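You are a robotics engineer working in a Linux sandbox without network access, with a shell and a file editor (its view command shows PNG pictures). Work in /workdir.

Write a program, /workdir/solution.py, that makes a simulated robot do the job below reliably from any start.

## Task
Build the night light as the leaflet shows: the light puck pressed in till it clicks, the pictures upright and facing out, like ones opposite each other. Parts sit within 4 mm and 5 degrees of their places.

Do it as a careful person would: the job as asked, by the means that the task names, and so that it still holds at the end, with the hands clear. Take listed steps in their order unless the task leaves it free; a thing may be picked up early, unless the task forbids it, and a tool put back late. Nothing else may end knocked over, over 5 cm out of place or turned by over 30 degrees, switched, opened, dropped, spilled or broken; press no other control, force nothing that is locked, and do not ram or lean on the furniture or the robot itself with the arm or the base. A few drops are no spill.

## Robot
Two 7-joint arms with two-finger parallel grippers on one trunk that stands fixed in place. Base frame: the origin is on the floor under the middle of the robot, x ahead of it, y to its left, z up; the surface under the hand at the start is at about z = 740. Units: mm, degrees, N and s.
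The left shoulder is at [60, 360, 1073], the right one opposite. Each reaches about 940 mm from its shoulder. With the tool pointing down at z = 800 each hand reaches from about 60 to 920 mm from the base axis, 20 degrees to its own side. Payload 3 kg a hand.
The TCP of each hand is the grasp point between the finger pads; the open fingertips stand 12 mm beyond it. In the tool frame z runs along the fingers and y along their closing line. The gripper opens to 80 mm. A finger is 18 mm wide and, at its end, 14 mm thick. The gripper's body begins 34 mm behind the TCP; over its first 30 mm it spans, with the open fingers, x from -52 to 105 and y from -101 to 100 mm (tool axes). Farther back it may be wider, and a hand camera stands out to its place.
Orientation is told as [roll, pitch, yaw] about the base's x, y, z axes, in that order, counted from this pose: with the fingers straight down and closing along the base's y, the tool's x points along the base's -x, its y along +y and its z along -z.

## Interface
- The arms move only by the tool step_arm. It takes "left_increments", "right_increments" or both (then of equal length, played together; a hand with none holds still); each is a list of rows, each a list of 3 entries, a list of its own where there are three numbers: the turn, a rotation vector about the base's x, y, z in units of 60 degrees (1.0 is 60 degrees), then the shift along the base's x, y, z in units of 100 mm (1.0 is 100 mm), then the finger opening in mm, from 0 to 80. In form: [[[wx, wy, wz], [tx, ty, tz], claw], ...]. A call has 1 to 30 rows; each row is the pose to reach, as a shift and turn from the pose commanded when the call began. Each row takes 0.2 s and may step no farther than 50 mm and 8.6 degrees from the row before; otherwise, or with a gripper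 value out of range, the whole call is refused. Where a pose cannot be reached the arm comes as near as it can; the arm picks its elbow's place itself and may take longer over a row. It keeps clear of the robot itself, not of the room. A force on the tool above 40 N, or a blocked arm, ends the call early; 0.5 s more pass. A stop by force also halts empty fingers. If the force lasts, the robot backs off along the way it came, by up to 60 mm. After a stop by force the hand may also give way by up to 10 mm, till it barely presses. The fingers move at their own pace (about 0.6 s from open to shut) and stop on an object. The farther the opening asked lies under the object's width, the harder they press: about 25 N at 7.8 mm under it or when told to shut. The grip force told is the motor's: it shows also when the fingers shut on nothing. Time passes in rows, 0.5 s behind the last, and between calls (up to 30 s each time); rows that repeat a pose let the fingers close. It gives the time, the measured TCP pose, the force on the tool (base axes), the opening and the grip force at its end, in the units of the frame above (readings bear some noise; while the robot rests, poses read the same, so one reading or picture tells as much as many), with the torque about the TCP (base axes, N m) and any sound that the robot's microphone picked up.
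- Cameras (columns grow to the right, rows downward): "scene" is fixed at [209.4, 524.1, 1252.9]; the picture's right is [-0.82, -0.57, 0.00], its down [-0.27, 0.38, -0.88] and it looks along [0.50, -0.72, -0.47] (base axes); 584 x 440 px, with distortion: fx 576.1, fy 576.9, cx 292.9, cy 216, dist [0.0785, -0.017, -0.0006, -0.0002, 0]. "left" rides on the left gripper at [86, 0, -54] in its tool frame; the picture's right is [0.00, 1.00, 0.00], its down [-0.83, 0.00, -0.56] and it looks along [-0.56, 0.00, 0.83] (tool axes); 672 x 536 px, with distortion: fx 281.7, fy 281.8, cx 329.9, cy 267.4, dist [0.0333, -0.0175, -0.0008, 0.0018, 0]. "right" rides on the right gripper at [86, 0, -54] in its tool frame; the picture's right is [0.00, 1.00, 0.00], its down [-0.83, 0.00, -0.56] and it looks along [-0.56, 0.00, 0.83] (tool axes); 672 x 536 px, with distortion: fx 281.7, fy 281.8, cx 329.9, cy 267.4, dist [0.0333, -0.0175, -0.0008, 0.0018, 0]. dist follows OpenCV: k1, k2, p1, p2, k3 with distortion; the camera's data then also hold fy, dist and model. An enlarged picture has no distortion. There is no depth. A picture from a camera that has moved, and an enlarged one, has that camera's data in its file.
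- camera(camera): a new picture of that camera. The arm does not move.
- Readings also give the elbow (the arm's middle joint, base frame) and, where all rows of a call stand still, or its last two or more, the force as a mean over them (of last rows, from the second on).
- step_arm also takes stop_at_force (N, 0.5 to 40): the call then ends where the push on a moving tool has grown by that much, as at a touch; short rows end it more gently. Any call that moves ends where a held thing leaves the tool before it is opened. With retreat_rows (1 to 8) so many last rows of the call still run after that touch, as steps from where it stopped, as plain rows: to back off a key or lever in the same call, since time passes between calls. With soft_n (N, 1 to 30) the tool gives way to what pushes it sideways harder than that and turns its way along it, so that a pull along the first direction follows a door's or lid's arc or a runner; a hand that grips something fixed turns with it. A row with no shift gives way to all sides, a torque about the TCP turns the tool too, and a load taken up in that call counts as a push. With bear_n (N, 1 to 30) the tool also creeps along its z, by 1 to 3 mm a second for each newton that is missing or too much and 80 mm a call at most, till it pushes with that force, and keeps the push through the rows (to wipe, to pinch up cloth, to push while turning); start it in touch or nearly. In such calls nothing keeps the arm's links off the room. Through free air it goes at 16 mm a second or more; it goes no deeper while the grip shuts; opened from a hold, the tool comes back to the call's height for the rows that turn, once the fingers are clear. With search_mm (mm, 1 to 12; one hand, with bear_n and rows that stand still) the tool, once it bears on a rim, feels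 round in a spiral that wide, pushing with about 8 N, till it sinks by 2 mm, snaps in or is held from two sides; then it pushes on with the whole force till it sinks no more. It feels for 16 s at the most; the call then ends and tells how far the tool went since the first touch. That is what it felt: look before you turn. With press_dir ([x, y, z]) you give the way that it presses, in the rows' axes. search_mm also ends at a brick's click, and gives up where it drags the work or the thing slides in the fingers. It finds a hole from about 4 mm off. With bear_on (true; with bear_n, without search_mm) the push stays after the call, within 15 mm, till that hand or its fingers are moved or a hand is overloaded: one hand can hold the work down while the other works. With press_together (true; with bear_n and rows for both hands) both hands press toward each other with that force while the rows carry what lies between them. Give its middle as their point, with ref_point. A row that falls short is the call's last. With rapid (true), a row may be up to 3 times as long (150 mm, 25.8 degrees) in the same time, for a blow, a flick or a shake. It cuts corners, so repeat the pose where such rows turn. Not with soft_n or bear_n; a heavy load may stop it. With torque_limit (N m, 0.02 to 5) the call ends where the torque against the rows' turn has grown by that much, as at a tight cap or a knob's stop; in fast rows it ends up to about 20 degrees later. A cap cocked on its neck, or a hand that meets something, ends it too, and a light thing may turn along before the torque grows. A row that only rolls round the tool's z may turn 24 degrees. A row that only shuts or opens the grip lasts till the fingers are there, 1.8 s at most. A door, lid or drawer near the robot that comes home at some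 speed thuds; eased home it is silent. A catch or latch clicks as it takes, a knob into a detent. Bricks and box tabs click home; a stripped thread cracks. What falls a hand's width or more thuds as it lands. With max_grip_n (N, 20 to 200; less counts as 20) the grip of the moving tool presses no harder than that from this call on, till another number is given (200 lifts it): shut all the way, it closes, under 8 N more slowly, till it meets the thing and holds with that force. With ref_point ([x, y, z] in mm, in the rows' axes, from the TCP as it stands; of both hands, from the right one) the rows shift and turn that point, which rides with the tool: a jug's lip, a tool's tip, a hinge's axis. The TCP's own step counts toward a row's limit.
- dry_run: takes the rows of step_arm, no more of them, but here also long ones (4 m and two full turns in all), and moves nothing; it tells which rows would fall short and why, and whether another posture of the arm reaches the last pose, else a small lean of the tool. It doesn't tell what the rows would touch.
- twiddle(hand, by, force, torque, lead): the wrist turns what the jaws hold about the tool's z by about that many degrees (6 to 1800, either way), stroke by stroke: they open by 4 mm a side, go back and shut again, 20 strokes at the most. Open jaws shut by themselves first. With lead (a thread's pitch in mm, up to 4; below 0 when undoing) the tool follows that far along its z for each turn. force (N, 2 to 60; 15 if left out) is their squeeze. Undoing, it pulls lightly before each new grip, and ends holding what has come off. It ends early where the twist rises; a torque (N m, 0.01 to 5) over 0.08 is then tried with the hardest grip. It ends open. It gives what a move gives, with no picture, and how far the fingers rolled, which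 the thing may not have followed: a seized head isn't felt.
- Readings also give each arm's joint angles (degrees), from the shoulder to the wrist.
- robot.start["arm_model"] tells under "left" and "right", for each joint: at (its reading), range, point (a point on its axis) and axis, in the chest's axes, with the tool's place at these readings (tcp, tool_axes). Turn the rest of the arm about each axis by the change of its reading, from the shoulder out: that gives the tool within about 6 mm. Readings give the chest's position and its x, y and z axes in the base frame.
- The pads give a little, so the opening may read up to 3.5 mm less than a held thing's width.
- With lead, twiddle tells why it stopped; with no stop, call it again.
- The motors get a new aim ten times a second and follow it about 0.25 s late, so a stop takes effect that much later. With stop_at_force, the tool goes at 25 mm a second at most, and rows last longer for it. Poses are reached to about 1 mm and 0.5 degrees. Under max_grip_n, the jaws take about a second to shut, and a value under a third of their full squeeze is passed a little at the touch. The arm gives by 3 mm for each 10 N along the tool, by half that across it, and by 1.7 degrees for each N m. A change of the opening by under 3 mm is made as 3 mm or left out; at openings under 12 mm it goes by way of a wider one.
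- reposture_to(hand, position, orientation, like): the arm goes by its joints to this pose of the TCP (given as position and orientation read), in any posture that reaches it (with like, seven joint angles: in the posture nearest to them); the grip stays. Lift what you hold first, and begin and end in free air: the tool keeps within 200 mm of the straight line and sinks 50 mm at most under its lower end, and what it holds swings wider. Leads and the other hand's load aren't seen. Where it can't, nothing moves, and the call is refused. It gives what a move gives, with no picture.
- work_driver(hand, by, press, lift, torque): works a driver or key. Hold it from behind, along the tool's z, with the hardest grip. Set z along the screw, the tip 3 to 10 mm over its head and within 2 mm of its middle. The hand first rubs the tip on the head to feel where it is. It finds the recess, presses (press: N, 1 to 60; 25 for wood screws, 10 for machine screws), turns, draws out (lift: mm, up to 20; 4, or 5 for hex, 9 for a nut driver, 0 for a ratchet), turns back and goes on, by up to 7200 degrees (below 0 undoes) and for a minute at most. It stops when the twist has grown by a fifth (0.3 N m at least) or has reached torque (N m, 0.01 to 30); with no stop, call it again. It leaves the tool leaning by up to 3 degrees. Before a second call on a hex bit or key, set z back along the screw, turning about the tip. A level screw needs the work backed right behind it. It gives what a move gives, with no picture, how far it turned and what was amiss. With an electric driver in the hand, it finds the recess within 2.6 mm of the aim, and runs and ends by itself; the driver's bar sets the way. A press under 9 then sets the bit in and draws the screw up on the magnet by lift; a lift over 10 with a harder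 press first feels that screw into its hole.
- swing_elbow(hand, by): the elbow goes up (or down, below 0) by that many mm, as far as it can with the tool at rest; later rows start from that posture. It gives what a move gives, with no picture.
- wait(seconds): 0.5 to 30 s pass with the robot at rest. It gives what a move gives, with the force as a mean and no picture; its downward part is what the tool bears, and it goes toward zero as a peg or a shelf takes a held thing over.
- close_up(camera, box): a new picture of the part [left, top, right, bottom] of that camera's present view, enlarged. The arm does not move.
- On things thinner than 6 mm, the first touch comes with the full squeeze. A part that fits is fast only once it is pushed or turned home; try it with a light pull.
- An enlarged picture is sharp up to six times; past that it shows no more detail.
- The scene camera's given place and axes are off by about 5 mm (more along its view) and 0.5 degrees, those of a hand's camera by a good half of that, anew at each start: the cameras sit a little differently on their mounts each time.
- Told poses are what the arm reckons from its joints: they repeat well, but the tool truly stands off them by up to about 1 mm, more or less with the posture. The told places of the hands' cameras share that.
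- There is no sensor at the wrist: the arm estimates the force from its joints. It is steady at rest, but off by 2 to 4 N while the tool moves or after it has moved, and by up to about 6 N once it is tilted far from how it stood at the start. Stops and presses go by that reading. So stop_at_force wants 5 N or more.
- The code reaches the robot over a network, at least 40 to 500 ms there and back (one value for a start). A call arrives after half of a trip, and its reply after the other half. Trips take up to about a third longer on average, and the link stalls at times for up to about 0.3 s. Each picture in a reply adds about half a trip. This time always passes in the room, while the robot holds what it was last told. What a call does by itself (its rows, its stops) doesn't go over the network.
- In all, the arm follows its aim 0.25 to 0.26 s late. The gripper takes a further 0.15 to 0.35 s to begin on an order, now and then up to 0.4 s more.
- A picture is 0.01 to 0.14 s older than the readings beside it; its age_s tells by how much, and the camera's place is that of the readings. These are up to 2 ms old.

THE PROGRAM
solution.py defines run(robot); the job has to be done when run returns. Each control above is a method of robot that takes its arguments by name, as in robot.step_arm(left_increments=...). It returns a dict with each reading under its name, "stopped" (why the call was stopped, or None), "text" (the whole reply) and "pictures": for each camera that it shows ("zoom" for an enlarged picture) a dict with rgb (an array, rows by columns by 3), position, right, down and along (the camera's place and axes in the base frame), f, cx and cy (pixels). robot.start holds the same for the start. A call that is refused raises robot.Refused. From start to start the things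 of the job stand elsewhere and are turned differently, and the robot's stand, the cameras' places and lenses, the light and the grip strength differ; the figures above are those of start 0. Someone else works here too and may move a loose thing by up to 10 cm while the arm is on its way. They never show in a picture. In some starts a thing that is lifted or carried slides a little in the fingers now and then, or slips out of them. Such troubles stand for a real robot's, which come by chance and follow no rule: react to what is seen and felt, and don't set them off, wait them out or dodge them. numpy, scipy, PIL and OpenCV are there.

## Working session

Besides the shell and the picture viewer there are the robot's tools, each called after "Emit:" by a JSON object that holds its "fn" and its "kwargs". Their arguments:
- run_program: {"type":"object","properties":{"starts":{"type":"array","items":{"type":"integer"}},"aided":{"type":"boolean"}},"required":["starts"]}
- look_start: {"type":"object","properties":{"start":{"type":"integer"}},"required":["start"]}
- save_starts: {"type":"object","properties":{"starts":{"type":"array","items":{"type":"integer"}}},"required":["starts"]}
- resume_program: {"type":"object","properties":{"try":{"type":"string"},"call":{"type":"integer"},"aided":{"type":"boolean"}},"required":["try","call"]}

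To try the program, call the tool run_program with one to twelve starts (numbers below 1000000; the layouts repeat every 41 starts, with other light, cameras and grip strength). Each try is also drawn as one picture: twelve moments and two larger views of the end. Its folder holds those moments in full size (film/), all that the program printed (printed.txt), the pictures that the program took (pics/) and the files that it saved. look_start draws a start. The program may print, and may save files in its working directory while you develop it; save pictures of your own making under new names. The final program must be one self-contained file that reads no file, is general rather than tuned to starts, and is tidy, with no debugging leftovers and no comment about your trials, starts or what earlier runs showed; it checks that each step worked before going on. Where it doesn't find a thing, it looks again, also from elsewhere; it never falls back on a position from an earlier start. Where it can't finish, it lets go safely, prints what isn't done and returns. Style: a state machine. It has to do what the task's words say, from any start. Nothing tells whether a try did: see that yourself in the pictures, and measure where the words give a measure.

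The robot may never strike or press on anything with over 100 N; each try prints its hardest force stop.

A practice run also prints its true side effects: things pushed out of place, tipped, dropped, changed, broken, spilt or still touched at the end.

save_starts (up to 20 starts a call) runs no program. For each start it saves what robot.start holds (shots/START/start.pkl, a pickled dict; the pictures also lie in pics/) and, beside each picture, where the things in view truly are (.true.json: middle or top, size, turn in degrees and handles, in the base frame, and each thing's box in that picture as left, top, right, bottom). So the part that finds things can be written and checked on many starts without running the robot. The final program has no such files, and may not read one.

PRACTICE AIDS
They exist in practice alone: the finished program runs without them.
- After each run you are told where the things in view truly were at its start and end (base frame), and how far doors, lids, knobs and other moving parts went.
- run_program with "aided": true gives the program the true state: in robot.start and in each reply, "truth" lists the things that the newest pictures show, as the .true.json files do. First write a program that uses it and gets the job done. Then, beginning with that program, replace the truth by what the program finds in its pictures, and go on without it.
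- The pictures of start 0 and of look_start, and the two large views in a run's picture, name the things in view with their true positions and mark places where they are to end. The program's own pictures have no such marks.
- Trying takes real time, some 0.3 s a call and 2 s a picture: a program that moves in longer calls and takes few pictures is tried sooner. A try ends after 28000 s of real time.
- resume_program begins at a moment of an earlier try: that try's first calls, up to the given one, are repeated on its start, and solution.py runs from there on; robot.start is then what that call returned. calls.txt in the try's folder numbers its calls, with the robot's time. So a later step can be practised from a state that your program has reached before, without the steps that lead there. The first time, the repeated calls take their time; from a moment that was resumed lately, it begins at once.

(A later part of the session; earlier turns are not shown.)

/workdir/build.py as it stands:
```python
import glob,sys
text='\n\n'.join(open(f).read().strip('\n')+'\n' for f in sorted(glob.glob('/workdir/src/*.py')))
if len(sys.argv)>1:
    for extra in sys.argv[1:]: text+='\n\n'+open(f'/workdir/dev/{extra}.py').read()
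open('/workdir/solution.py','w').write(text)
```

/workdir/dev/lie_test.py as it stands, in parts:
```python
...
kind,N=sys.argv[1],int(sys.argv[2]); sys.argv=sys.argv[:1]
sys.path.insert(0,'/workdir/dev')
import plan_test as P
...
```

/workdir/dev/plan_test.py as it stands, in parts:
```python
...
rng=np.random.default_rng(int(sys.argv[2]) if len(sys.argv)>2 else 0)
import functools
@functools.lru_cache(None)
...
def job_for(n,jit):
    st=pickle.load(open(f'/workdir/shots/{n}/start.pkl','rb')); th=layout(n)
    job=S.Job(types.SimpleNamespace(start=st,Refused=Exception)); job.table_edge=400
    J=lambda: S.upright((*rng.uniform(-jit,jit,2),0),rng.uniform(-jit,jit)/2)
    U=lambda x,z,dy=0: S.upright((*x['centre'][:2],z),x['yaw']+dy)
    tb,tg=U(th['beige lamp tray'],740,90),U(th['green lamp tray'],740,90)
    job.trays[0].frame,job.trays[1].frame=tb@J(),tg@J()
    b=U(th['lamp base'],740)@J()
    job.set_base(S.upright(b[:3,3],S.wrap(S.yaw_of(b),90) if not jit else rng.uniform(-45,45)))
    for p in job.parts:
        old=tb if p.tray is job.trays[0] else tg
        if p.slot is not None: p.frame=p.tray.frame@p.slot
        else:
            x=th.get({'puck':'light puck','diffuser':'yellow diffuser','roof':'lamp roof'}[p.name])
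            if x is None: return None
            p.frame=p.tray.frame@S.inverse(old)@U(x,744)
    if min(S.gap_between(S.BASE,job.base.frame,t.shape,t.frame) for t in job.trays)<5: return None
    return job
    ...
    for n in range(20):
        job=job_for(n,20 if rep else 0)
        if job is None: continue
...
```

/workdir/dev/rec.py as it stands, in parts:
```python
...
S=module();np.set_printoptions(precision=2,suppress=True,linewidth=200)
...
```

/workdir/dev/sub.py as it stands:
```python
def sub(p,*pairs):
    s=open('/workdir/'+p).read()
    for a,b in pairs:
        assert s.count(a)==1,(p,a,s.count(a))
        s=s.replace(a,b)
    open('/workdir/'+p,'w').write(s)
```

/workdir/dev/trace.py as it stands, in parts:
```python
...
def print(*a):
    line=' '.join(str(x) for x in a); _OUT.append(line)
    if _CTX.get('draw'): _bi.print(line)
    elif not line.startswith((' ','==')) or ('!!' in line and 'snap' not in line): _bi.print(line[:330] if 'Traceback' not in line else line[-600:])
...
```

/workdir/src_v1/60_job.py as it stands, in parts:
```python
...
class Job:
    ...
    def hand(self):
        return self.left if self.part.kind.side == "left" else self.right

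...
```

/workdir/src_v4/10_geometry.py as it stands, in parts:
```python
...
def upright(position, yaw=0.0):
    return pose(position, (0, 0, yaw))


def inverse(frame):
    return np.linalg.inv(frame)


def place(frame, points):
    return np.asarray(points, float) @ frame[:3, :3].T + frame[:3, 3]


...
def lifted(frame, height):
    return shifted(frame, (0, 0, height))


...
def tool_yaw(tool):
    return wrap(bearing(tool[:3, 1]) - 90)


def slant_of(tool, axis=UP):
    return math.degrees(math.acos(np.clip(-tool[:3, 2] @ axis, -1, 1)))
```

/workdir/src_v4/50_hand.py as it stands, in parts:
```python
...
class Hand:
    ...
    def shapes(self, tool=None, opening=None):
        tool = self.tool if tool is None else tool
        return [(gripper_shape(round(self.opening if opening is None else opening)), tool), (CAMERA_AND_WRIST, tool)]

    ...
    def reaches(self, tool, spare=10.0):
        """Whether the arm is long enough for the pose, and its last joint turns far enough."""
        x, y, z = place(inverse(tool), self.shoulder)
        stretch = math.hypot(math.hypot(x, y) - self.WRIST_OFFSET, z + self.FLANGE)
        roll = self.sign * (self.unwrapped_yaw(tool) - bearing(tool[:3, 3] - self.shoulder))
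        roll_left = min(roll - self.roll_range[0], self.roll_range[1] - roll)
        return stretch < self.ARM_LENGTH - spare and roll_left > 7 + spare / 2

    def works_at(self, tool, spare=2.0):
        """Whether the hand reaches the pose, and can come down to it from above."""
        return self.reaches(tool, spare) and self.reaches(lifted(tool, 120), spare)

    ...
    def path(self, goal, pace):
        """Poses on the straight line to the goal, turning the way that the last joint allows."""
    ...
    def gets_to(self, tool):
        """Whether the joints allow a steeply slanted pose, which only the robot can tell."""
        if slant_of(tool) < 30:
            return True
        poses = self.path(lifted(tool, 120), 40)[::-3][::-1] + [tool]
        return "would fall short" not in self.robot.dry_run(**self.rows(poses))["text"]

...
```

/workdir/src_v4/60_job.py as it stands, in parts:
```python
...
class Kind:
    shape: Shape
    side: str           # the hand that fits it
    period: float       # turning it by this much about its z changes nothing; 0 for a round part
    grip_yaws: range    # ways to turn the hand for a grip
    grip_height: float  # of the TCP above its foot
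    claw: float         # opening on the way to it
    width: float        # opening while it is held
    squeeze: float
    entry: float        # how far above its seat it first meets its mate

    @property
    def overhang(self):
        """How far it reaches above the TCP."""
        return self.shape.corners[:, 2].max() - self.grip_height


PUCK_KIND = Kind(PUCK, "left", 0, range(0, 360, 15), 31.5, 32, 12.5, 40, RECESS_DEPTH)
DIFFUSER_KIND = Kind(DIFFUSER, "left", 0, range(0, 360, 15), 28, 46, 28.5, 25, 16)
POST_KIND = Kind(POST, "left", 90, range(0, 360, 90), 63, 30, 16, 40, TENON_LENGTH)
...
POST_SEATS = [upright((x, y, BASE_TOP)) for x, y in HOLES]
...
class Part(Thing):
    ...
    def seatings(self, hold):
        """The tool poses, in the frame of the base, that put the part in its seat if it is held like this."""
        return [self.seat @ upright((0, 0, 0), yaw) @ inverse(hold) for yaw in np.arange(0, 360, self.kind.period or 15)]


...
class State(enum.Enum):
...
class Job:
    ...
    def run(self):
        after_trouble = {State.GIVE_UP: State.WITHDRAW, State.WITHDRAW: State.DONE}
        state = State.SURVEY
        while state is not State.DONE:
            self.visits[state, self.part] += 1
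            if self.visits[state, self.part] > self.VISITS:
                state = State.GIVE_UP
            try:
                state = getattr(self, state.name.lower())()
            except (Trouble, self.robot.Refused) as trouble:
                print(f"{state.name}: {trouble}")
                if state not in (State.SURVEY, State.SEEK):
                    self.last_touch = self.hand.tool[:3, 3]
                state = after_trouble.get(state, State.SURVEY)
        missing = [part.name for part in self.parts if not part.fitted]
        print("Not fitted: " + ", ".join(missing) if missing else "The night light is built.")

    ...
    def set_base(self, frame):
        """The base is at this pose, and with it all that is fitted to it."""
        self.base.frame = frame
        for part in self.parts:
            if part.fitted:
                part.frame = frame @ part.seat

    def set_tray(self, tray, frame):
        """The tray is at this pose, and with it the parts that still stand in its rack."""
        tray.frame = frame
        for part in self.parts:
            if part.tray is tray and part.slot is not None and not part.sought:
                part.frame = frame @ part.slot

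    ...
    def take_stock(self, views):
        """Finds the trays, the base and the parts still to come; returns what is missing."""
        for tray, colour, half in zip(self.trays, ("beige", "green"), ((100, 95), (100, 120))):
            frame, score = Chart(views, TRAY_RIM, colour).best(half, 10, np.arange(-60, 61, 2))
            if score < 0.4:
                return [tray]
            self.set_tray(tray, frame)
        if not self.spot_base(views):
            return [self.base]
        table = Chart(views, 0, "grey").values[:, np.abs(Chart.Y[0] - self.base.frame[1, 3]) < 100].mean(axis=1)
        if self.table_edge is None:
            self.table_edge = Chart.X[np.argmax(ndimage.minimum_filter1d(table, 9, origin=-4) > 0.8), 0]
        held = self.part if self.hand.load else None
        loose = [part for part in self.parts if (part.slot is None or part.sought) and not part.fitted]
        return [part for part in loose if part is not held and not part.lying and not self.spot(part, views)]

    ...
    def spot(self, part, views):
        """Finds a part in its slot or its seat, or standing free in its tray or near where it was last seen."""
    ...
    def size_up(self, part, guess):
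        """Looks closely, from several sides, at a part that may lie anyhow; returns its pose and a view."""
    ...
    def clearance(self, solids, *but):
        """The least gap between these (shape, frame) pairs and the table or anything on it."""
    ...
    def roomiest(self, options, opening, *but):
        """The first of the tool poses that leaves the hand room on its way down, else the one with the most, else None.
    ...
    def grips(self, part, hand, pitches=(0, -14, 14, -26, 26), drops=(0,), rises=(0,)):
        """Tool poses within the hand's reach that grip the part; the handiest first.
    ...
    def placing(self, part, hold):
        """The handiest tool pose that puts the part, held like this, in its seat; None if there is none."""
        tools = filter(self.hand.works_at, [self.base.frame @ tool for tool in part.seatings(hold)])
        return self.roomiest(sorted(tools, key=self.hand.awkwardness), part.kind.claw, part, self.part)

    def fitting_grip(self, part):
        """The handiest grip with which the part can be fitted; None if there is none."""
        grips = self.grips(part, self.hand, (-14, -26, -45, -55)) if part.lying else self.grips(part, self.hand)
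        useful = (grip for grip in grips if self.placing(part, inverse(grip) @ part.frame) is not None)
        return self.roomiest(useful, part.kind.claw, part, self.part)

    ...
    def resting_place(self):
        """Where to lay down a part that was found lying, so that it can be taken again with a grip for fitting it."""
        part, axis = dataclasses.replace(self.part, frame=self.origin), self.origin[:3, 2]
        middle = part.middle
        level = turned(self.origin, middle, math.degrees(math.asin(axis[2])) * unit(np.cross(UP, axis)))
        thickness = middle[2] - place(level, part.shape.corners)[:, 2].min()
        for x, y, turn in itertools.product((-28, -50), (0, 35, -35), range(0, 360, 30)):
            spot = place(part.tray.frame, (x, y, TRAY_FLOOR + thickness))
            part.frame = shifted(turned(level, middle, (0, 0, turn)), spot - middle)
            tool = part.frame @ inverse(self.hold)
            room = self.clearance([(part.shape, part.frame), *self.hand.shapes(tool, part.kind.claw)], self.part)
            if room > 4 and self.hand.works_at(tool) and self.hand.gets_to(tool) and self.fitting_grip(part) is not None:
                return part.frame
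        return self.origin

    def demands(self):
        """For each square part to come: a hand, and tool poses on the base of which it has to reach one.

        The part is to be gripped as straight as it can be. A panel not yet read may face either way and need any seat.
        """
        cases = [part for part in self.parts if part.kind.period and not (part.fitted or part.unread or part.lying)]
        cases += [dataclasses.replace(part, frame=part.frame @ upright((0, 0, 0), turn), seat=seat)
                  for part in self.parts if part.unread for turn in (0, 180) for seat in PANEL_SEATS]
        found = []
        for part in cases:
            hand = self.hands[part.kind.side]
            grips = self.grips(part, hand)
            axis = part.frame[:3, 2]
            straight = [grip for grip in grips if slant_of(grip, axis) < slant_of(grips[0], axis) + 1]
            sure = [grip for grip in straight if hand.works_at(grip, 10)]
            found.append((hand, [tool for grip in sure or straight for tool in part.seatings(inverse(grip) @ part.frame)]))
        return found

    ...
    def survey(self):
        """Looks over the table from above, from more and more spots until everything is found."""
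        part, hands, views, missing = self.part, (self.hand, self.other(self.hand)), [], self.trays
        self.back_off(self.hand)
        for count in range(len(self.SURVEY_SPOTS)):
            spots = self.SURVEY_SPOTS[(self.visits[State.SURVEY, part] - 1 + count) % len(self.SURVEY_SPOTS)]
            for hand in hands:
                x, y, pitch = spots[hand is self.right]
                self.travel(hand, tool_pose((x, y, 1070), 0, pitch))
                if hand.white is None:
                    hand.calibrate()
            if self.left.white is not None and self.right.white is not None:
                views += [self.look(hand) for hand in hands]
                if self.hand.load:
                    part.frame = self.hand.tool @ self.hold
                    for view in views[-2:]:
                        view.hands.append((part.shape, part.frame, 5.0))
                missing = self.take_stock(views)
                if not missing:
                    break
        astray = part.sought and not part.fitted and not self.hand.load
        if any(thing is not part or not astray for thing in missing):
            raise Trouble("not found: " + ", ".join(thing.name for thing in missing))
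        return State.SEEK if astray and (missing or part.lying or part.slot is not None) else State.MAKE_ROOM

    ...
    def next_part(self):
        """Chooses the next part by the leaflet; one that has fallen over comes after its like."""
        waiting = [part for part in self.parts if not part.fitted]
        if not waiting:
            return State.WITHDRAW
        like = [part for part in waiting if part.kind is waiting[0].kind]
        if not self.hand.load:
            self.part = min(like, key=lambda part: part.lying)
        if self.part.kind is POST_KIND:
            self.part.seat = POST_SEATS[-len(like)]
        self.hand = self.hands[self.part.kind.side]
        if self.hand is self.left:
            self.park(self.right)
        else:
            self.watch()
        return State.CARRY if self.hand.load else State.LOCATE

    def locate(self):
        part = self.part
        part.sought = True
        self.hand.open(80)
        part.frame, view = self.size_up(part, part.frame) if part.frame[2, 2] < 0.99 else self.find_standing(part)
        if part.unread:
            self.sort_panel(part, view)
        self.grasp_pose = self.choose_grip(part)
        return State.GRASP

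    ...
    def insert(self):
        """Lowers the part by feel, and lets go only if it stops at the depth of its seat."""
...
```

```bash
cd /workdir && cat > /tmp/e2.py <<'EOF'
import sys; sys.path.insert(0,'/workdir/dev')
from sub import sub
sub('src/60_job.py',
('''    @property
    def lying(self):
        return self.frame is not None and self.frame[2, 2] < 0.8
''','''    @property
    def tilted(self):
        return self.frame is not None and self.frame[2, 2] < 0.99

    @property
    def lying(self):
        return self.tilted and self.frame[2, 2] < 0.8
'''),
('''if part is not held and not part.lying and not self.spot(part, views)]''','''if part is not held and not part.tilted and not self.spot(part, views)]'''),
('''(missing or part.lying or part.slot is not None)''','''(missing or part.tilted or part.slot is not None)'''),
('''not (part.fitted or part.unread or part.lying)]''','''not (part.fitted or part.unread or part.tilted)]'''),
('''self.size_up(part, part.frame) if part.frame[2, 2] < 0.99 else''','''self.size_up(part, part.frame) if part.tilted else'''),
('''                if state not in (State.SURVEY, State.SEEK):
                    self.last_touch = self.hand.tool[:3, 3]
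''','''                if state in (State.GRASP, State.CARRY, State.ALIGN, State.INSERT, State.PRESS, State.CHECK, State.PUT_BACK):
                    self.last_touch = self.hand.tool[:3, 3]
'''),
('''        part.sought = True
''','''        part.sought, self.last_touch = True, part.middle
'''),
('''        for x, y, turn in itertools.product((-28, -50), (0, 35, -35), range(0, 360, 30)):''',
'''        for x, y, turn in itertools.product((-28, -50, -68), (0, 35, -35), range(0, 360, 30)):'''),
('''            if room > 4 and self.hand.works_at(tool) and self.hand.gets_to(tool) and self.fitting_grip(part) is not None:
                return part.frame
''','''            if room > 4 and self.hand.works_at(tool) and self.hand.gets_to(tool):
                grip = self.fitting_grip(part)
                if grip is not None and self.hand.reaches(grip, 50):
                    return part.frame
'''))
EOF
python3 /tmp/e2.py; (timeout 550 python3 dev/lie_test.py post 60 > /tmp/lp.txt 2>&1 &  timeout 550 python3 dev/lie_test.py diffuser 40 > /tmp/ld.txt 2>&1; wait); grep -h 'REST\|Counter' /tmp/lp.txt /tmp/ld.txt | cut -c1-170
```

```text
10 2 NO REST at [ 90. -78.  20.] [791.  53. 760.] pitch 90 yaw 52 1s
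Counter({'relay': 38, 'NO GRIP': 9, 'direct2': 6, 'direct': 6, 'NO REST': 1})
2 1 NO REST at [-42. -82.  23.] [603. 143. 763.] pitch 122 yaw 90 4s
4 1 NO REST at [-174. -157.   15.] [547.  87. 755.] pitch 104 yaw -162 3s
5 1 NO REST at [-35. -38.  19.] [621. 201. 759.] pitch 104 yaw -2 5s
6 1 NO REST at [ -63. -114.   15.] [568. 166. 755.] pitch 104 yaw 22 6s
10 1 NO REST at [-52. -37.  19.] [652. 104. 759.] pitch 104 yaw -48 4s
13 1 NO REST at [-108.  -23.   24.] [523. 107. 764.] pitch 104 yaw 77 3s
14 1 NO REST at [ 14. -82.  23.] [623. 103. 763.] pitch 130 yaw 60 1s
6 1 NO REST at [-87. -10.  23.] [544. 270. 763.] pitch 126 yaw -58 1s
7 1 NO REST at [-52. -83.  24.] [629.  97. 764.] pitch 118 yaw 161 3s
13 1 NO REST at [-60. -34.  19.] [571.  96. 759.] pitch 104 yaw -77 6s
14 1 NO REST at [-40.   6.  19.] [579. 196. 759.] pitch 104 yaw 60 6s
Counter({'relay': 14, 'NO GRIP': 12, 'NO REST': 11, 'direct': 2, 'direct2': 1})
```

```bash
cd /workdir && python3 build.py trace
```

```text
(no output)
```

Emit:
{"fn": "run_program", "kwargs": {"starts": [256,257,258,259,260,261,262,263,264,265,287,288], "aided": true}}

```text
start 256: the program ran to its end; ended at 521 s after 380 calls; force stops 0; side effects: none; picture: runs/026_start256/film.png
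truly, at the start (base frame, mm): lamp base middle [841.0, -80.0, 750.0], turned -70.0 degrees; yellow diffuser middle [675.0, 64.0, 772.0], turned 161.0 degrees; lamp post middle [766.0, 198.0, 794.0], turned -94.0 degrees; lamp post middle [763.0, 154.0, 794.0], turned -94.0 degrees; lamp post middle [760.0, 111.0, 794.0], turned -94.0 degrees; lamp post middle [757.0, 67.0, 794.0], turned -94.0 degrees; whale panel middle [803.0, -255.0, 785.0], turned -86.0 degrees; jellyfish panel middle [757.0, -258.0, 785.0], turned -86.0 degrees; jellyfish panel middle [665.0, -264.0, 785.0], turned -86.0 degrees; whale panel middle [711.0, -261.0, 785.0], turned -86.0 degrees; lamp roof middle [742.0, -377.0, 768.0], turned -86.0 degrees; light puck middle [670.0, 179.0, 761.0], turned -94.0 degrees; green lamp tray middle [739.0, -325.0, 751.0], turned -86.0 degrees
truly, at the end (base frame, mm): lamp base middle [648.0, -65.0, 750.0], turned -71.0 degrees; yellow diffuser middle [648.0, -64.0, 800.0], turned 150.0 degrees; lamp post middle [592.0, -37.0, 796.0], turned -71.0 degrees; lamp post middle [621.0, -121.0, 796.0], turned 19.0 degrees; lamp post middle [676.0, -9.0, 796.0], turned 19.0 degrees; lamp post middle [704.0, -92.0, 796.0], turned 20.0 degrees; whale panel middle [635.0, -23.0, 801.0], turned -161.0 degrees; jellyfish panel middle [606.0, -79.0, 801.0], turned -71.0 degrees; jellyfish panel middle [690.0, -51.0, 801.0], turned 109.0 degrees; whale panel middle [663.0, -106.0, 801.0], turned 19.0 degrees; lamp roof middle [648.0, -65.0, 862.0], turned -161.0 degrees; light puck middle [648.0, -65.0, 771.0], turned -105.0 degrees
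truly, parts that move: brown mailer tuck flap turns from 90 (shut) to 0 (open) degrees: 0 at the start, 0 to 0 on the way, 0 at the end
The night light is built.

start 257: the program ran to its end; ended at 497 s after 372 calls; force stops 0; side effects: none; picture: runs/026_start257/film.png
truly, at the start (base frame, mm): lamp base middle [730.0, -28.0, 750.0], turned -164.0 degrees; yellow diffuser middle [676.0, 155.0, 772.0], turned -24.0 degrees; lamp post middle [786.0, 246.0, 794.0], turned -90.0 degrees; lamp post middle [786.0, 202.0, 794.0], turned -90.0 degrees; lamp post middle [786.0, 158.0, 794.0], turned -90.0 degrees; lamp post middle [786.0, 114.0, 794.0], turned -90.0 degrees; whale panel middle [803.0, -242.0, 785.0], turned -102.0 degrees; jellyfish panel middle [758.0, -232.0, 785.0], turned -102.0 degrees; jellyfish panel middle [668.0, -212.0, 785.0], turned -102.0 degrees; whale panel middle [713.0, -222.0, 785.0], turned -102.0 degrees; lamp roof middle [710.0, -342.0, 768.0], turned -102.0 degrees; light puck middle [691.0, 220.0, 761.0], turned -90.0 degrees; beige lamp tray middle [731.0, 180.0, 749.0], turned -90.0 degrees
truly, at the end (base frame, mm): lamp base middle [680.0, -20.0, 750.0], turned -162.0 degrees; yellow diffuser middle [680.0, -19.0, 800.0], turned -40.0 degrees; lamp post middle [624.0, 8.0, 796.0], turned -75.0 degrees; lamp post middle [651.0, -76.0, 796.0], turned 18.0 degrees; lamp post middle [708.0, 35.0, 796.0], turned 19.0 degrees; lamp post middle [735.0, -48.0, 796.0], turned 18.0 degrees; whale panel middle [667.0, 22.0, 801.0], turned -162.0 degrees; jellyfish panel middle [637.0, -34.0, 801.0], turned -72.0 degrees; jellyfish panel middle [722.0, -7.0, 801.0], turned 108.0 degrees; whale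 panel middle [693.0, -62.0, 801.0], turned 18.0 degrees; lamp roof middle [680.0, -20.0, 862.0], turned -162.0 degrees; light puck middle [680.0, -20.0, 771.0], turned -102.0 degrees
The night light is built.

start 258: the program ran to its end; ended at 526 s after 399 calls; force stops 0; side effects: none; picture: runs/026_start258/film.png
truly, at the start (base frame, mm): lamp base middle [680.0, -168.0, 750.0], turned 160.0 degrees; yellow diffuser middle [628.0, 39.0, 772.0], turned -19.0 degrees; lamp post middle [671.0, 146.0, 794.0], turned -83.0 degrees; lamp post middle [676.0, 102.0, 794.0], turned -83.0 degrees; lamp post middle [681.0, 59.0, 794.0], turned -83.0 degrees; lamp post middle [687.0, 15.0, 794.0], turned -83.0 degrees; whale panel middle [703.0, -330.0, 785.0], turned -89.0 degrees; jellyfish panel middle [657.0, -331.0, 785.0], turned -89.0 degrees; jellyfish panel middle [565.0, -332.0, 785.0], turned -89.0 degrees; whale panel middle [611.0, -332.0, 785.0], turned -89.0 degrees; lamp roof middle [635.0, -449.0, 768.0], turned -89.0 degrees; light puck middle [580.0, 109.0, 761.0], turned -83.0 degrees; beige lamp tray middle [624.0, 74.0, 749.0], turned -83.0 degrees; green lamp tray middle [635.0, -397.0, 751.0], turned -89.0 degrees
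truly, at the end (base frame, mm): lamp base middle [601.0, -129.0, 750.0], turned 161.0 degrees; yellow diffuser middle [601.0, -128.0, 800.0], turned -39.0 degrees; lamp post middle [574.0, -73.0, 796.0], turned -108.0 degrees; lamp post middle [546.0, -156.0, 796.0], turned -18.0 degrees; lamp post middle [657.0, -101.0, 796.0], turned -19.0 degrees; lamp post middle [629.0, -184.0, 796.0], turned -19.0 degrees; whale panel middle [615.0, -87.0, 801.0], turned 161.0 degrees; jellyfish panel middle [560.0, -115.0, 801.0], turned -109.0 degrees; whale panel middle [588.0, -170.0, 801.0], turned -19.0 degrees; lamp roof middle [602.0, -128.0, 862.0], turned -109.0 degrees; light puck middle [601.0, -129.0, 771.0], turned -84.0 degrees; green lamp tray middle [634.0, -397.0, 751.0], turned -89.0 degrees
LOCATE: the puck is not where it was
The night light is built.

start 259: the program ran to its end; ended at 618 s after 386 calls; force stops 0; side effects: none; picture: runs/026_start259/film.png
truly, at the start (base frame, mm): lamp base middle [724.0, -115.0, 750.0], turned 171.0 degrees; yellow diffuser middle [573.0, 98.0, 772.0], turned 16.0 degrees; lamp post middle [686.0, 196.0, 794.0], turned -90.0 degrees; lamp post middle [686.0, 152.0, 794.0], turned -90.0 degrees; lamp post middle [686.0, 108.0, 794.0], turned -90.0 degrees; lamp post middle [686.0, 64.0, 794.0], turned -90.0 degrees; whale panel middle [707.0, -306.0, 785.0], turned -106.0 degrees; jellyfish panel middle [663.0, -293.0, 785.0], turned -106.0 degrees; jellyfish panel middle [574.0, -267.0, 785.0], turned -106.0 degrees; whale panel middle [619.0, -280.0, 785.0], turned -106.0 degrees; lamp roof middle [608.0, -400.0, 768.0], turned -106.0 degrees; light puck middle [641.0, 120.0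, 761.0], turned -174.0 degrees; green lamp tray middle [622.0, -350.0, 751.0], turned -106.0 degrees; beige lamp tray middle [631.0, 130.0, 749.0], turned -90.0 degrees
truly, at the end (base frame, mm): lamp base middle [654.0, -55.0, 750.0], turned -165.0 degrees; yellow diffuser middle [654.0, -55.0, 800.0], turned 15.0 degrees; lamp post middle [600.0, -24.0, 796.0], turned -75.0 degrees; lamp post middle [623.0, -109.0, 796.0], turned 15.0 degrees; lamp post middle [685.0, -1.0, 796.0], turned 15.0 degrees; lamp post middle [708.0, -86.0, 796.0], turned 15.0 degrees; whale panel middle [642.0, -12.0, 801.0], turned -165.0 degrees; jellyfish panel middle [612.0, -67.0, 801.0], turned -74.0 degrees; jellyfish panel middle [697.0, -44.0, 801.0], turned 105.0 degrees; whale panel middle [666.0, -97.0, 801.0], turned 14.0 degrees; lamp roof middle [654.0, -56.0, 862.0], turned -75.0 degrees; light puck middle [654.0, -55.0, 771.0], turned -174.0 degrees; green lamp tray middle [622.0, -349.0, 751.0], turned -106.0 degrees
The night light is built.

start 260: the program ran to its end; ended at 434 s after 362 calls; force stops 0; side effects: none; picture: runs/026_start260/film.png
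truly, at the start (base frame, mm): lamp base middle [646.0, -35.0, 750.0], turned 127.0 degrees; yellow diffuser middle [589.0, 177.0, 772.0], turned 172.0 degrees; lamp post middle [679.0, 246.0, 794.0], turned -96.0 degrees; lamp post middle [675.0, 202.0, 794.0], turned -96.0 degrees; lamp post middle [671.0, 158.0, 794.0], turned -96.0 degrees; lamp post middle [666.0, 115.0, 794.0], turned -96.0 degrees; whale panel middle [711.0, -222.0, 785.0], turned -88.0 degrees; jellyfish panel middle [665.0, -224.0, 785.0], turned -88.0 degrees; jellyfish panel middle [573.0, -227.0, 785.0], turned -88.0 degrees; whale panel middle [619.0, -225.0, 785.0], turned -88.0 degrees; lamp roof middle [647.0, -342.0, 768.0], turned -88.0 degrees; light puck middle [582.0, 230.0, 761.0], turned -96.0 degrees; green lamp tray middle [645.0, -290.0, 751.0], turned -88.0 degrees; beige lamp tray middle [618.0, 186.0, 749.0], turned -96.0 degrees
truly, at the end (base frame, mm): lamp base middle [646.0, -36.0, 750.0], turned 127.0 degrees; yellow diffuser middle [645.0, -36.0, 800.0], turned 165.0 degrees; lamp post middle [584.0, -28.0, 796.0], turned -143.0 degrees; lamp post middle [638.0, -97.0, 796.0], turned -52.0 degrees; lamp post middle [654.0, 26.0, 796.0], turned -53.0 degrees; lamp post middle [707.0, -44.0, 796.0], turned -53.0 degrees; whale panel middle [620.0, 0.0, 801.0], turned -143.0 degrees; jellyfish panel middle [611.0, -63.0, 801.0], turned -53.0 degrees; jellyfish panel middle [681.0, -9.0, 801.0], turned 128.0 degrees; whale panel middle [673.0, -71.0, 801.0], turned 38.0 degrees; lamp roof middle [646.0, -35.0, 862.0], turned -142.0 degrees; light puck middle [646.0, -36.0, 771.0], turned -88.0 degrees; green lamp tray middle [645.0, -290.0, 751.0], turned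 -88.0 degrees; beige lamp tray middle [619.0, 187.0, 749.0], turned -96.0 degrees
The night light is built.

start 261: the program ran to its end; ended at 508 s after 386 calls; force stops 0; side effects: none; picture: runs/026_start261/film.png
truly, at the start (base frame, mm): lamp base middle [726.0, -31.0, 750.0], turned 142.0 degrees; yellow diffuser middle [612.0, 159.0, 772.0], turned -143.0 degrees; lamp post middle [686.0, 246.0, 794.0], turned -90.0 degrees; lamp post middle [686.0, 202.0, 794.0], turned -90.0 degrees; lamp post middle [686.0, 158.0, 794.0], turned -90.0 degrees; lamp post middle [686.0, 114.0, 794.0], turned -90.0 degrees; whale panel middle [702.0, -231.0, 785.0], turned -107.0 degrees; jellyfish panel middle [658.0, -217.0, 785.0], turned -107.0 degrees; jellyfish panel middle [570.0, -190.0, 785.0], turned -107.0 degrees; whale panel middle [614.0, -204.0, 785.0], turned -107.0 degrees; lamp roof middle [602.0, -323.0, 768.0], turned -107.0 degrees; light puck middle [591.0, 220.0, 761.0], turned -90.0 degrees; beige lamp tray middle [631.0, 180.0, 749.0], turned -90.0 degrees; green lamp tray middle [617.0, -273.0, 751.0], turned -107.0 degrees; night light leaflet middle [961.0, 37.0, 873.0], turned -92.0 degrees
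truly, at the end (base frame, mm): lamp base middle [676.0, -34.0, 750.0], turned 125.0 degrees; yellow diffuser middle [676.0, -35.0, 800.0], turned -153.0 degrees; lamp post middle [686.0, 27.0, 796.0], turned -145.0 degrees; lamp post middle [615.0, -24.0, 796.0], turned -55.0 degrees; lamp post middle [738.0, -44.0, 796.0], turned -55.0 degrees; lamp post middle [666.0, -96.0, 796.0], turned -54.0 degrees; whale panel middle [712.0, -8.0, 801.0], turned 126.0 degrees; jellyfish panel middle [651.0, 2.0, 801.0], turned -145.0 degrees; jellyfish panel middle [702.0, -70.0, 801.0], turned 35.0 degrees; whale panel middle [640.0, -60.0, 801.0], turned -54.0 degrees; lamp roof middle [677.0, -34.0, 862.0], turned -144.0 degrees; light puck middle [676.0, -34.0, 771.0], turned -101.0 degrees; green lamp tray middle [615.0, -273.0, 751.0], turned -107.0 degrees; beige lamp tray middle [630.0, 179.0, 749.0], turned -90.0 degrees
The night light is built.

start 262: the program ran to its end; ended at 500 s after 371 calls; force stops 0; side effects: none; picture: runs/026_start262/film.png
truly, at the start (base frame, mm): lamp base middle [683.0, -32.0, 750.0], turned -146.0 degrees; yellow diffuser middle [614.0, 158.0, 772.0], turned -109.0 degrees; lamp post middle [736.0, 246.0, 794.0], turned -90.0 degrees; lamp post middle [736.0, 202.0, 794.0], turned -90.0 degrees; lamp post middle [736.0, 158.0, 794.0], turned -90.0 degrees; lamp post middle [736.0, 114.0, 794.0], turned -90.0 degrees; whale panel middle [759.0, -253.0, 785.0], turned -93.0 degrees; jellyfish panel middle [713.0, -251.0, 785.0], turned -93.0 degrees; jellyfish panel middle [621.0, -247.0, 785.0], turned -93.0 degrees; whale panel middle [667.0, -249.0, 785.0], turned -93.0 degrees; lamp roof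 middle [685.0, -368.0, 768.0], turned -93.0 degrees; light puck middle [693.0, 109.0, 761.0], turned 171.0 degrees; beige lamp tray middle [681.0, 180.0, 749.0], turned -90.0 degrees; green lamp tray middle [687.0, -316.0, 751.0], turned -93.0 degrees
truly, at the end (base frame, mm): lamp base middle [687.0, -35.0, 750.0], turned -146.0 degrees; yellow diffuser middle [687.0, -35.0, 800.0], turned -119.0 degrees; lamp post middle [626.0, -23.0, 796.0], turned -146.0 degrees; lamp post middle [676.0, -96.0, 796.0], turned -56.0 degrees; lamp post middle [699.0, 27.0, 796.0], turned -56.0 degrees; lamp post middle [749.0, -46.0, 796.0], turned -56.0 degrees; whale panel middle [664.0, 2.0, 801.0], turned -146.0 degrees; jellyfish panel middle [651.0, -60.0, 801.0], turned -56.0 degrees; jellyfish panel middle [725.0, -10.0, 801.0], turned 124.0 degrees; whale panel middle [712.0, -71.0, 801.0], turned 34.0 degrees; lamp roof middle [688.0, -35.0, 862.0], turned -146.0 degrees; light puck middle [687.0, -35.0, 771.0], turned -35.0 degrees; green lamp tray middle [686.0, -316.0, 751.0], turned -93.0 degrees
truly, parts that move: brown mailer tuck flap turns from 90 (shut) to 0 (open) degrees: 0 at the start, 0 to 0 on the way, 0 at the end
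The night light is built.

start 263: the program ran to its end; ended at 441 s after 356 calls; force stops 0; side effects: none; picture: runs/026_start263/film.png
truly, at the start (base frame, mm): lamp base middle [628.0, 8.0, 750.0], turned -135.0 degrees; yellow diffuser middle [574.0, 209.0, 772.0], turned 10.0 degrees; lamp post middle [686.0, 296.0, 794.0], turned -90.0 degrees; lamp post middle [686.0, 252.0, 794.0], turned -90.0 degrees; lamp post middle [686.0, 208.0, 794.0], turned -90.0 degrees; lamp post middle [686.0, 164.0, 794.0], turned -90.0 degrees; whale panel middle [704.0, -163.0, 785.0], turned -78.0 degrees; jellyfish panel middle [659.0, -172.0, 785.0], turned -78.0 degrees; jellyfish panel middle [569.0, -191.0, 785.0], turned -78.0 degrees; whale panel middle [614.0, -182.0, 785.0], turned -78.0 degrees; lamp roof middle [661.0, -293.0, 768.0], turned -78.0 degrees; light puck middle [591.0, 270.0, 761.0], turned -90.0 degrees; green lamp tray middle [650.0, -242.0, 751.0], turned -78.0 degrees; beige lamp tray middle [631.0, 230.0, 749.0], turned -90.0 degrees
truly, at the end (base frame, mm): lamp base middle [629.0, 7.0, 750.0], turned -135.0 degrees; yellow diffuser middle [630.0, 7.0, 800.0], turned 10.0 degrees; lamp post middle [629.0, 70.0, 796.0], turned -134.0 degrees; lamp post middle [567.0, 7.0, 796.0], turned -44.0 degrees; lamp post middle [692.0, 8.0, 796.0], turned -44.0 degrees; lamp post middle [630.0, -55.0, 796.0], turned -46.0 degrees; whale panel middle [661.0, 39.0, 801.0], turned 135.0 degrees; jellyfish panel middle [598.0, 39.0, 801.0], turned -134.0 degrees; jellyfish panel middle [661.0, -24.0, 801.0], turned 45.0 degrees; whale panel middle [599.0, -23.0, 801.0], turned -45.0 degrees; lamp roof middle [630.0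, 8.0, 862.0], turned -135.0 degrees; light puck middle [629.0, 7.0, 771.0], turned -90.0 degrees; beige lamp tray middle [631.0, 230.0, 749.0], turned -90.0 degrees; green lamp tray middle [649.0, -242.0, 751.0], turned -78.0 degrees
The night light is built.

start 264: the program ran to its end; ended at 533 s after 379 calls; force stops 0; side effects: none; picture: runs/026_start264/film.png
truly, at the start (base frame, mm): lamp base middle [702.0, -125.0, 750.0], turned -88.0 degrees; yellow diffuser middle [582.0, 27.0, 772.0], turned -7.0 degrees; lamp post middle [676.0, 145.0, 794.0], turned -103.0 degrees; lamp post middle [666.0, 102.0, 794.0], turned -103.0 degrees; lamp post middle [656.0, 60.0, 794.0], turned -103.0 degrees; lamp post middle [646.0, 17.0, 794.0], turned -103.0 degrees; whale panel middle [713.0, -322.0, 785.0], turned -78.0 degrees; jellyfish panel middle [668.0, -331.0, 785.0], turned -78.0 degrees; jellyfish panel middle [578.0, -350.0, 785.0], turned -78.0 degrees; whale panel middle [623.0, -341.0, 785.0], turned -78.0 degrees; lamp roof middle [669.0, -452.0, 768.0], turned -78.0 degrees; light puck middle [568.0, 122.0, 761.0], turned 6.0 degrees; green lamp tray middle [659.0, -401.0, 751.0], turned -78.0 degrees
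truly, at the end (base frame, mm): lamp base middle [617.0, -108.0, 750.0], turned -88.0 degrees; yellow diffuser middle [616.0, -108.0, 800.0], turned -52.0 degrees; lamp post middle [571.0, -65.0, 796.0], turned -86.0 degrees; lamp post middle [574.0, -153.0, 796.0], turned 2.0 degrees; lamp post middle [660.0, -63.0, 796.0], turned 2.0 degrees; lamp post middle [662.0, -151.0, 796.0], turned 1.0 degrees; whale panel middle [616.0, -63.0, 801.0], turned -178.0 degrees; jellyfish panel middle [573.0, -109.0, 801.0], turned -88.0 degrees; whale panel middle [619.0, -151.0, 801.0], turned 2.0 degrees; lamp roof middle [617.0, -108.0, 863.0], turned -88.0 degrees; light puck middle [617.0, -108.0, 771.0], turned 8.0 degrees; green lamp tray middle [658.0, -401.0, 751.0], turned -78.0 degrees
The night light is built.

start 265: the program ran to its end; ended at 490 s after 371 calls; force stops 0; side effects: none; picture: runs/026_start265/film.png
truly, at the start (base frame, mm): lamp base middle [706.0, -153.0, 750.0], turned -85.0 degrees; yellow diffuser middle [596.0, 26.0, 772.0], turned -83.0 degrees; lamp post middle [676.0, 143.0, 794.0], turned -83.0 degrees; lamp post middle [682.0, 100.0, 794.0], turned -83.0 degrees; lamp post middle [688.0, 56.0, 794.0], turned -83.0 degrees; lamp post middle [693.0, 12.0, 794.0], turned -83.0 degrees; whale panel middle [704.0, -342.0, 785.0], turned -96.0 degrees; jellyfish panel middle [658.0, -338.0, 785.0], turned -96.0 degrees; jellyfish panel middle [567.0, -328.0, 785.0], turned -96.0 degrees; whale panel middle [612.0, -333.0, 785.0], turned -96.0 degrees; lamp roof middle [623.0, -453.0, 768.0], turned -96.0 degrees; light puck middle [585.0, 106.0, 761.0], turned -83.0 degrees; green lamp tray middle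 [628.0, -401.0, 751.0], turned -96.0 degrees
truly, at the end (base frame, mm): lamp base middle [616.0, -108.0, 750.0], turned -85.0 degrees; yellow diffuser middle [616.0, -108.0, 800.0], turned -93.0 degrees; lamp post middle [568.0, -68.0, 796.0], turned -85.0 degrees; lamp post middle [576.0, -156.0, 796.0], turned 5.0 degrees; lamp post middle [656.0, -60.0, 796.0], turned 5.0 degrees; lamp post middle [663.0, -148.0, 796.0], turned 5.0 degrees; whale panel middle [613.0, -64.0, 801.0], turned -175.0 degrees; jellyfish panel middle [572.0, -112.0, 801.0], turned -85.0 degrees; jellyfish panel middle [660.0, -104.0, 801.0], turned 95.0 degrees; whale panel middle [620.0, -151.0, 801.0], turned 5.0 degrees; lamp roof middle [616.0, -108.0, 863.0], turned -84.0 degrees; light puck middle [616.0, -108.0, 771.0], turned -93.0 degrees; green lamp tray middle [627.0, -401.0, 751.0], turned -96.0 degrees
The night light is built.

start 287: the program ran to its end; ended at 535 s after 378 calls; force stops 0; side effects: none; picture: runs/026_start287/film.png
truly, at the start (base frame, mm): lamp base middle [661.0, -70.0, 750.0], turned -162.0 degrees; yellow diffuser middle [629.0, 130.0, 772.0], turned -28.0 degrees; lamp post middle [695.0, 247.0, 794.0], turned -99.0 degrees; lamp post middle [688.0, 204.0, 794.0], turned -99.0 degrees; lamp post middle [681.0, 160.0, 794.0], turned -99.0 degrees; lamp post middle [674.0, 117.0, 794.0], turned -99.0 degrees; whale panel middle [725.0, -257.0, 785.0], turned -106.0 degrees; jellyfish panel middle [680.0, -244.0, 785.0], turned -106.0 degrees; jellyfish panel middle [592.0, -219.0, 785.0], turned -106.0 degrees; whale panel middle [636.0, -232.0, 785.0], turned -106.0 degrees; lamp roof middle [626.0,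 -351.0, 768.0], turned -106.0 degrees; light puck middle [644.0, 202.0, 761.0], turned -10.0 degrees; green lamp tray middle [640.0, -301.0, 751.0], turned -106.0 degrees; beige lamp tray middle [630.0, 190.0, 749.0], turned -99.0 degrees; night light leaflet middle [964.0, 8.0, 873.0], turned -79.0 degrees
truly, at the end (base frame, mm): lamp base middle [642.0, -76.0, 750.0], turned -162.0 degrees; yellow diffuser middle [642.0, -76.0, 800.0], turned -40.0 degrees; lamp post middle [587.0, -48.0, 796.0], turned -72.0 degrees; lamp post middle [614.0, -131.0, 796.0], turned 18.0 degrees; lamp post middle [671.0, -20.0, 796.0], turned 18.0 degrees; lamp post middle [698.0, -104.0, 796.0], turned 17.0 degrees; whale panel middle [629.0, -34.0, 801.0], turned -162.0 degrees; jellyfish panel middle [600.0, -90.0, 801.0], turned -72.0 degrees; jellyfish panel middle [684.0, -62.0, 801.0], turned 108.0 degrees; whale panel middle [656.0, -117.0, 801.0], turned 18.0 degrees; lamp roof middle [643.0, -76.0, 862.0], turned -162.0 degrees; light puck middle [642.0, -76.0, 771.0], turned -23.0 degrees; green lamp tray middle [640.0, -301.0, 751.0], turned -106.0 degrees; beige lamp tray middle [630.0, 188.0, 749.0], turned -99.0 degrees
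The night light is built.

start 288: the program ran to its end; ended at 578 s after 386 calls; force stops 0; side effects: none; picture: runs/026_start288/film.png
truly, at the start (base frame, mm): lamp base middle [741.0, -25.0, 750.0], turned -140.0 degrees; yellow diffuser middle [678.0, 180.0, 772.0], turned 11.0 degrees; lamp post middle [780.0, 293.0, 794.0], turned -93.0 degrees; lamp post middle [778.0, 249.0, 794.0], turned -93.0 degrees; lamp post middle [776.0, 206.0, 794.0], turned -93.0 degrees; lamp post middle [774.0, 162.0, 794.0], turned -93.0 degrees; whale panel middle [826.0, -207.0, 785.0], turned -97.0 degrees; jellyfish panel middle [780.0, -201.0, 785.0], turned -97.0 degrees; jellyfish panel middle [689.0, -190.0, 785.0], turned -97.0 degrees; whale panel middle [735.0, -196.0, 785.0], turned -97.0 degrees; lamp roof middle [743.0, -316.0, 768.0], turned -97.0 degrees; light puck middle [684.0, 272.0, 761.0], turned -93.0 degrees; beige lamp tray middle [722.0, 230.0, 749.0], turned -93.0 degrees; green lamp tray middle [749.0, -264.0, 751.0], turned -97.0 degrees
truly, at the end (base frame, mm): lamp base middle [691.0, -7.0, 750.0], turned -141.0 degrees; yellow diffuser middle [692.0, -8.0, 800.0], turned -1.0 degrees; lamp post middle [630.0, 0.0, 796.0], turned -141.0 degrees; lamp post middle [685.0, -69.0, 796.0], turned -51.0 degrees; lamp post middle [698.0, 54.0, 796.0], turned -51.0 degrees; lamp post middle [753.0, -14.0, 796.0], turned -52.0 degrees; whale panel middle [664.0, 27.0, 801.0], turned -141.0 degrees; jellyfish panel middle [657.0, -35.0, 801.0], turned -51.0 degrees; jellyfish panel middle [726.0, 20.0, 801.0], turned 129.0 degrees; whale panel middle [719.0, -41.0, 801.0], turned 39.0 degrees; lamp roof middle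 [693.0, -7.0, 862.0], turned -141.0 degrees; light puck middle [691.0, -7.0, 771.0], turned -99.0 degrees
The night light is built.
```

```bash
cd /workdir && python3 dev/judge.py runs/026_* | grep -v 'leaflet\|spool\|coil\|hub\|lamp base\|parts tray' | cut -c1-220
```

```text
## 026_start256 OK (12 seen) ['54:snap'] calls 380 t 521.1 {'withdraw': 1}
## 026_start257 OK (12 seen) ['51:snap'] calls 372 t 497.4 {'withdraw': 1}
## 026_start258 OK (13 seen) ['70:snap'] calls 399 t 525.5 {'locate': 12, 'make_room': 3, 'next_part': 13, 'survey': 2, 'withdraw': 1}
      [25] light puck [570, 45, 761] yaw -80 tilt 0
      [26] light puck [568, 33, 761] yaw -80 tilt 0
## 026_start259 OK (13 seen) ['60:snap'] calls 386 t 617.8 {'withdraw': 1}
## 026_start260 OK (14 seen) ['40:snap'] calls 362 t 434.2 {'withdraw': 1}
## 026_start261 OK (14 seen) ['53:snap'] calls 386 t 508.0 {'withdraw': 1}
## 026_start262 OK (13 seen) ['41:snap'] calls 371 t 500.4 {'withdraw': 1}
## 026_start263 OK (14 seen) ['42:snap'] calls 356 t 441.3 {'withdraw': 1}
## 026_start264 OK (13 seen) ['56:snap'] calls 379 t 533.0 {'withdraw': 1}
## 026_start265 OK (13 seen) ['57:snap'] calls 371 t 489.8 {'withdraw': 1}
## 026_start287 OK (14 seen) ['55:snap'] calls 378 t 535.0 {'withdraw': 1}
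## 026_start288 OK (12 seen) ['56:snap'] calls 386 t 578.1 {'withdraw': 1}
```

```bash
cd /workdir && cp -r src/. src_v4/ && sed -i 's/^import functools$/import functools\nS.Hand.gets_to=lambda self,tool:True/' dev/plan_test.py && (timeout 570 python3 dev/plan_test.py 5 1 > /tmp/p1.txt 2>&1 & timeout 570 python3 dev/plan_test.py 5 2 > /tmp/p2.txt 2>&1; wait); grep -h 'FAIL\| of \|Error' /tmp/p1.txt /tmp/p2.txt | cut -c1-240; grep -h ' ok ' /tmp/p1.txt | tail -22 | cut -c1-140
```

```text
0 of 96
4 9 FAIL the left hand has no way to get at the post base [673.82 -94.18] 26 [([739.0, 106.0], 5), ([749.0, -337.0], 7)] ['post'] 2s
1 of 97
0 ok slide [-10.  10.] 0 puck:14 diffuser:26 0.4s
1 ok slide [-40.  40.] 0 0.4s
2 ok slide [0. 0.] 30 0.4s
3 ok slide [ 0. 10.] 36 0.6s
4 ok slide [-60.  30.] 24 1.1s
5 ok slide [0. 0.] 24 0.3s
6 ok slide [-10.   0.] 12 0.3s
7 ok slide [-60.  10.] 12 diffuser:14 0.7s
8 ok slide [-80.  30.] 0 diffuser:14 0.7s
9 ok slide [-90.   0.] 0 1.0s
10 ok slide [-190.   20.] 0 3.3s
11 ok slide [-60.   0.] 0 0.5s
12 ok slide [-80.  40.] 0 diffuser:14 0.8s
13 ok slide [-70.  60.] 24 puck:26 1.5s
14 ok  0.1s
15 ok slide [-50.  10.] 18 0.8s
16 ok  puck:14 0.1s
17 ok  0.1s
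18 ok slide [-90.  20.] 0 1.0s
19 ok slide [-90.  50.] 0 1.1s
2 ok  panel:14 0.1s
```

```bash
cd /workdir && cat > /tmp/d2.py <<'EOF'
import sys; sys.argv=sys.argv[:1]
sys.path.insert(0,'/workdir/dev')
import plan_test as P, numpy as np
from plan_test import S
job=P.job_for(9,0)
job.set_tray(job.trays[0],S.upright((739,106,740),5)); job.set_tray(job.trays[1],S.upright((749,-337,740),7))
for q in job.parts[:2]: q.fitted=True
job.set_base(S.upright((673.8,-94.2,740),26))
h=job.hand=job.left
for p in job.parts[2:4]:
  job.part=p; print(p.frame[:3,3], p.seat[:2,3])
  for g in job.grips(p,h):
    hold=S.inverse(g)@p.frame
    tools=list(filter(h.works_at,[job.base.frame@t for t in p.seatings(hold)]))
    rooms=[job.clearance([s for r in (0,25,50) for s in h.shapes(S.lifted(t,r),30)],p) for t in tools]
    print('  ',round(S.slant_of(g)),round(S.tool_yaw(g)),'room',round(job.clearance(h.shapes(g,30),p),1),'place',[(round(S.tool_yaw(t)),round(r,1)) for t,r in zip(tools,rooms)])
EOF
python3 /tmp/d2.py
```

```text
[799.54  45.04 758.  ] [ 44. -44.]
   14 5 room -4.2 place [(26, np.float64(20.2)), (-64, np.float64(21.1))]
   14 -85 room -8.4 place [(-64, np.float64(21.1)), (26, np.float64(20.2))]
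   14 -175 room -4.2 place [(-154, np.float64(20.2))]
   26 5 room -3.7 place [(26, np.float64(15.5)), (-64, np.float64(15.5))]
   26 -85 room -12.0 place [(-64, np.float64(15.5)), (26, np.float64(15.5))]
   26 -175 room -3.7 place [(-154, np.float64(15.5))]
[795.71  88.88 758.  ] [44. 44.]
   0 5 room -4.1 place [(26, np.float64(21.1)), (-154, np.float64(15.7)), (-64, np.float64(18.7))]
   0 -85 room 13.0 place [(-64, np.float64(18.7)), (26, np.float64(21.1)), (-154, np.float64(15.7))]
   0 -175 room -4.1 place [(-154, np.float64(15.7)), (-64, np.float64(18.7)), (26, np.float64(21.1))]
   14 5 room -4.2 place [(26, np.float64(20.2)), (-154, np.float64(7.4)), (-64, np.float64(16.7))]
   14 -85 room -8.4 place [(-64, np.float64(16.7)), (26, np.float64(20.2)), (-154, np.float64(7.4))]
   14 -175 room -4.2 place [(-154, np.float64(20.2)), (-64, np.float64(20.6)), (26, np.float64(16.7))]
   26 5 room -3.7 place [(26, np.float64(15.5)), (-64, np.float64(14.3))]
   26 -85 room -12.0 place [(-64, np.float64(14.3)), (26, np.float64(15.5))]
   26 -175 room -3.7 place [(-154, np.float64(15.5))]
```

```bash
cd /workdir && cat > /tmp/e3.py <<'EOF'
import sys; sys.path.insert(0,'/workdir/dev')
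from sub import sub
sub('src/60_job.py',
('''        """Chooses the next part by the leaflet; one that has fallen over comes after its like."""
''','''        """Chooses the next part by the leaflet; one that has fallen over or is hemmed in comes after its like."""
'''),
('''        if not self.hand.load:
            self.part = min(like, key=lambda part: part.lying)
        if self.part.kind is POST_KIND:
            self.part.seat = POST_SEATS[-len(like)]
        self.hand = self.hands[self.part.kind.side]
''','''        self.hand = self.hands[like[0].kind.side]
        if like[0].kind is POST_KIND:
            for post in like:
                post.seat = POST_SEATS[-len(like)]
        if not self.hand.load:
            self.part = next((part for part in like if not part.lying and self.fitting_grip(part) is not None), like[0])
'''),
('''sorted(tools, key=self.hand.awkwardness), part.kind.claw, part, self.part)''','''sorted(tools, key=self.hand.awkwardness), part.kind.claw, part)'''),
('''self.roomiest(useful, part.kind.claw, part, self.part)''','''self.roomiest(useful, part.kind.claw, part)'''),
('''        part, axis = dataclasses.replace(self.part, frame=self.origin), self.origin[:3, 2]
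        middle = part.middle
''','''        part, axis = self.part, self.origin[:3, 2]
        middle = place(self.origin, part.shape.middle)
'''),
('''*self.hand.shapes(tool, part.kind.claw)], self.part)''','''*self.hand.shapes(tool, part.kind.claw)], part)'''))
sub('dev/plan_test.py',
('''            for p in job.parts:
                job.hand=job.hands[p.kind.side]; job.part=p
''','''            job.park=lambda h:None; job.watch=lambda:None
            while job.next_part() is not S.State.WITHDRAW:
                p=job.part
'''),
("J=lambda: S.upright((*rng.uniform(-jit,jit,2),0),rng.uniform(-jit,jit)/2)","J=lambda: S.upright((*rng.uniform(-jit,jit,2),0),rng.uniform(-jit,jit)/3)"),
("job=job_for(n,20 if rep else 0)","job=job_for(n,40 if rep else 0)"))
EOF
python3 /tmp/e3.py && (timeout 570 python3 dev/plan_test.py 7 1 > /tmp/p1.txt 2>&1 & timeout 570 python3 dev/plan_test.py 7 2 > /tmp/p2.txt 2>&1; wait); grep -h 'FAIL\| of \|Error' /tmp/p1.txt /tmp/p2.txt | cut -c1-240; grep -h ' ok ' /tmp/p1.txt /tmp/p2.txt| grep 'post\|panel\|roof' | cut -c1-140
```

```text
0 of 119
8 ok slide [-70.  10.] 0 diffuser:14 post:14 0.4s
1 ok slide [-40.  30.] 0 panel:14 0.5s
17 ok  panel:14 0.1s
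9 ok slide [-50.  30.] 0 panel:14 0.5s
```

```bash
cd /workdir && tail -5 /tmp/p1.txt /tmp/p2.txt | cut -c1-200; pgrep -fa plan_test
```

```text
tail: option used in invalid context -- 5
```

```bash
cd /workdir && for f in /tmp/p1.txt /tmp/p2.txt; do echo $f; wc -l < $f; tail -n 4 $f | cut -c1-200; done
```

```text
/tmp/p1.txt
0
/tmp/p2.txt
28
15 ok slide [-100.  -30.] 6 33.4s
9 ok slide [-50.  30.] 0 panel:14 0.5s
10 ok slide [-230.  -30.] 6 12.0s
0 of 119
```

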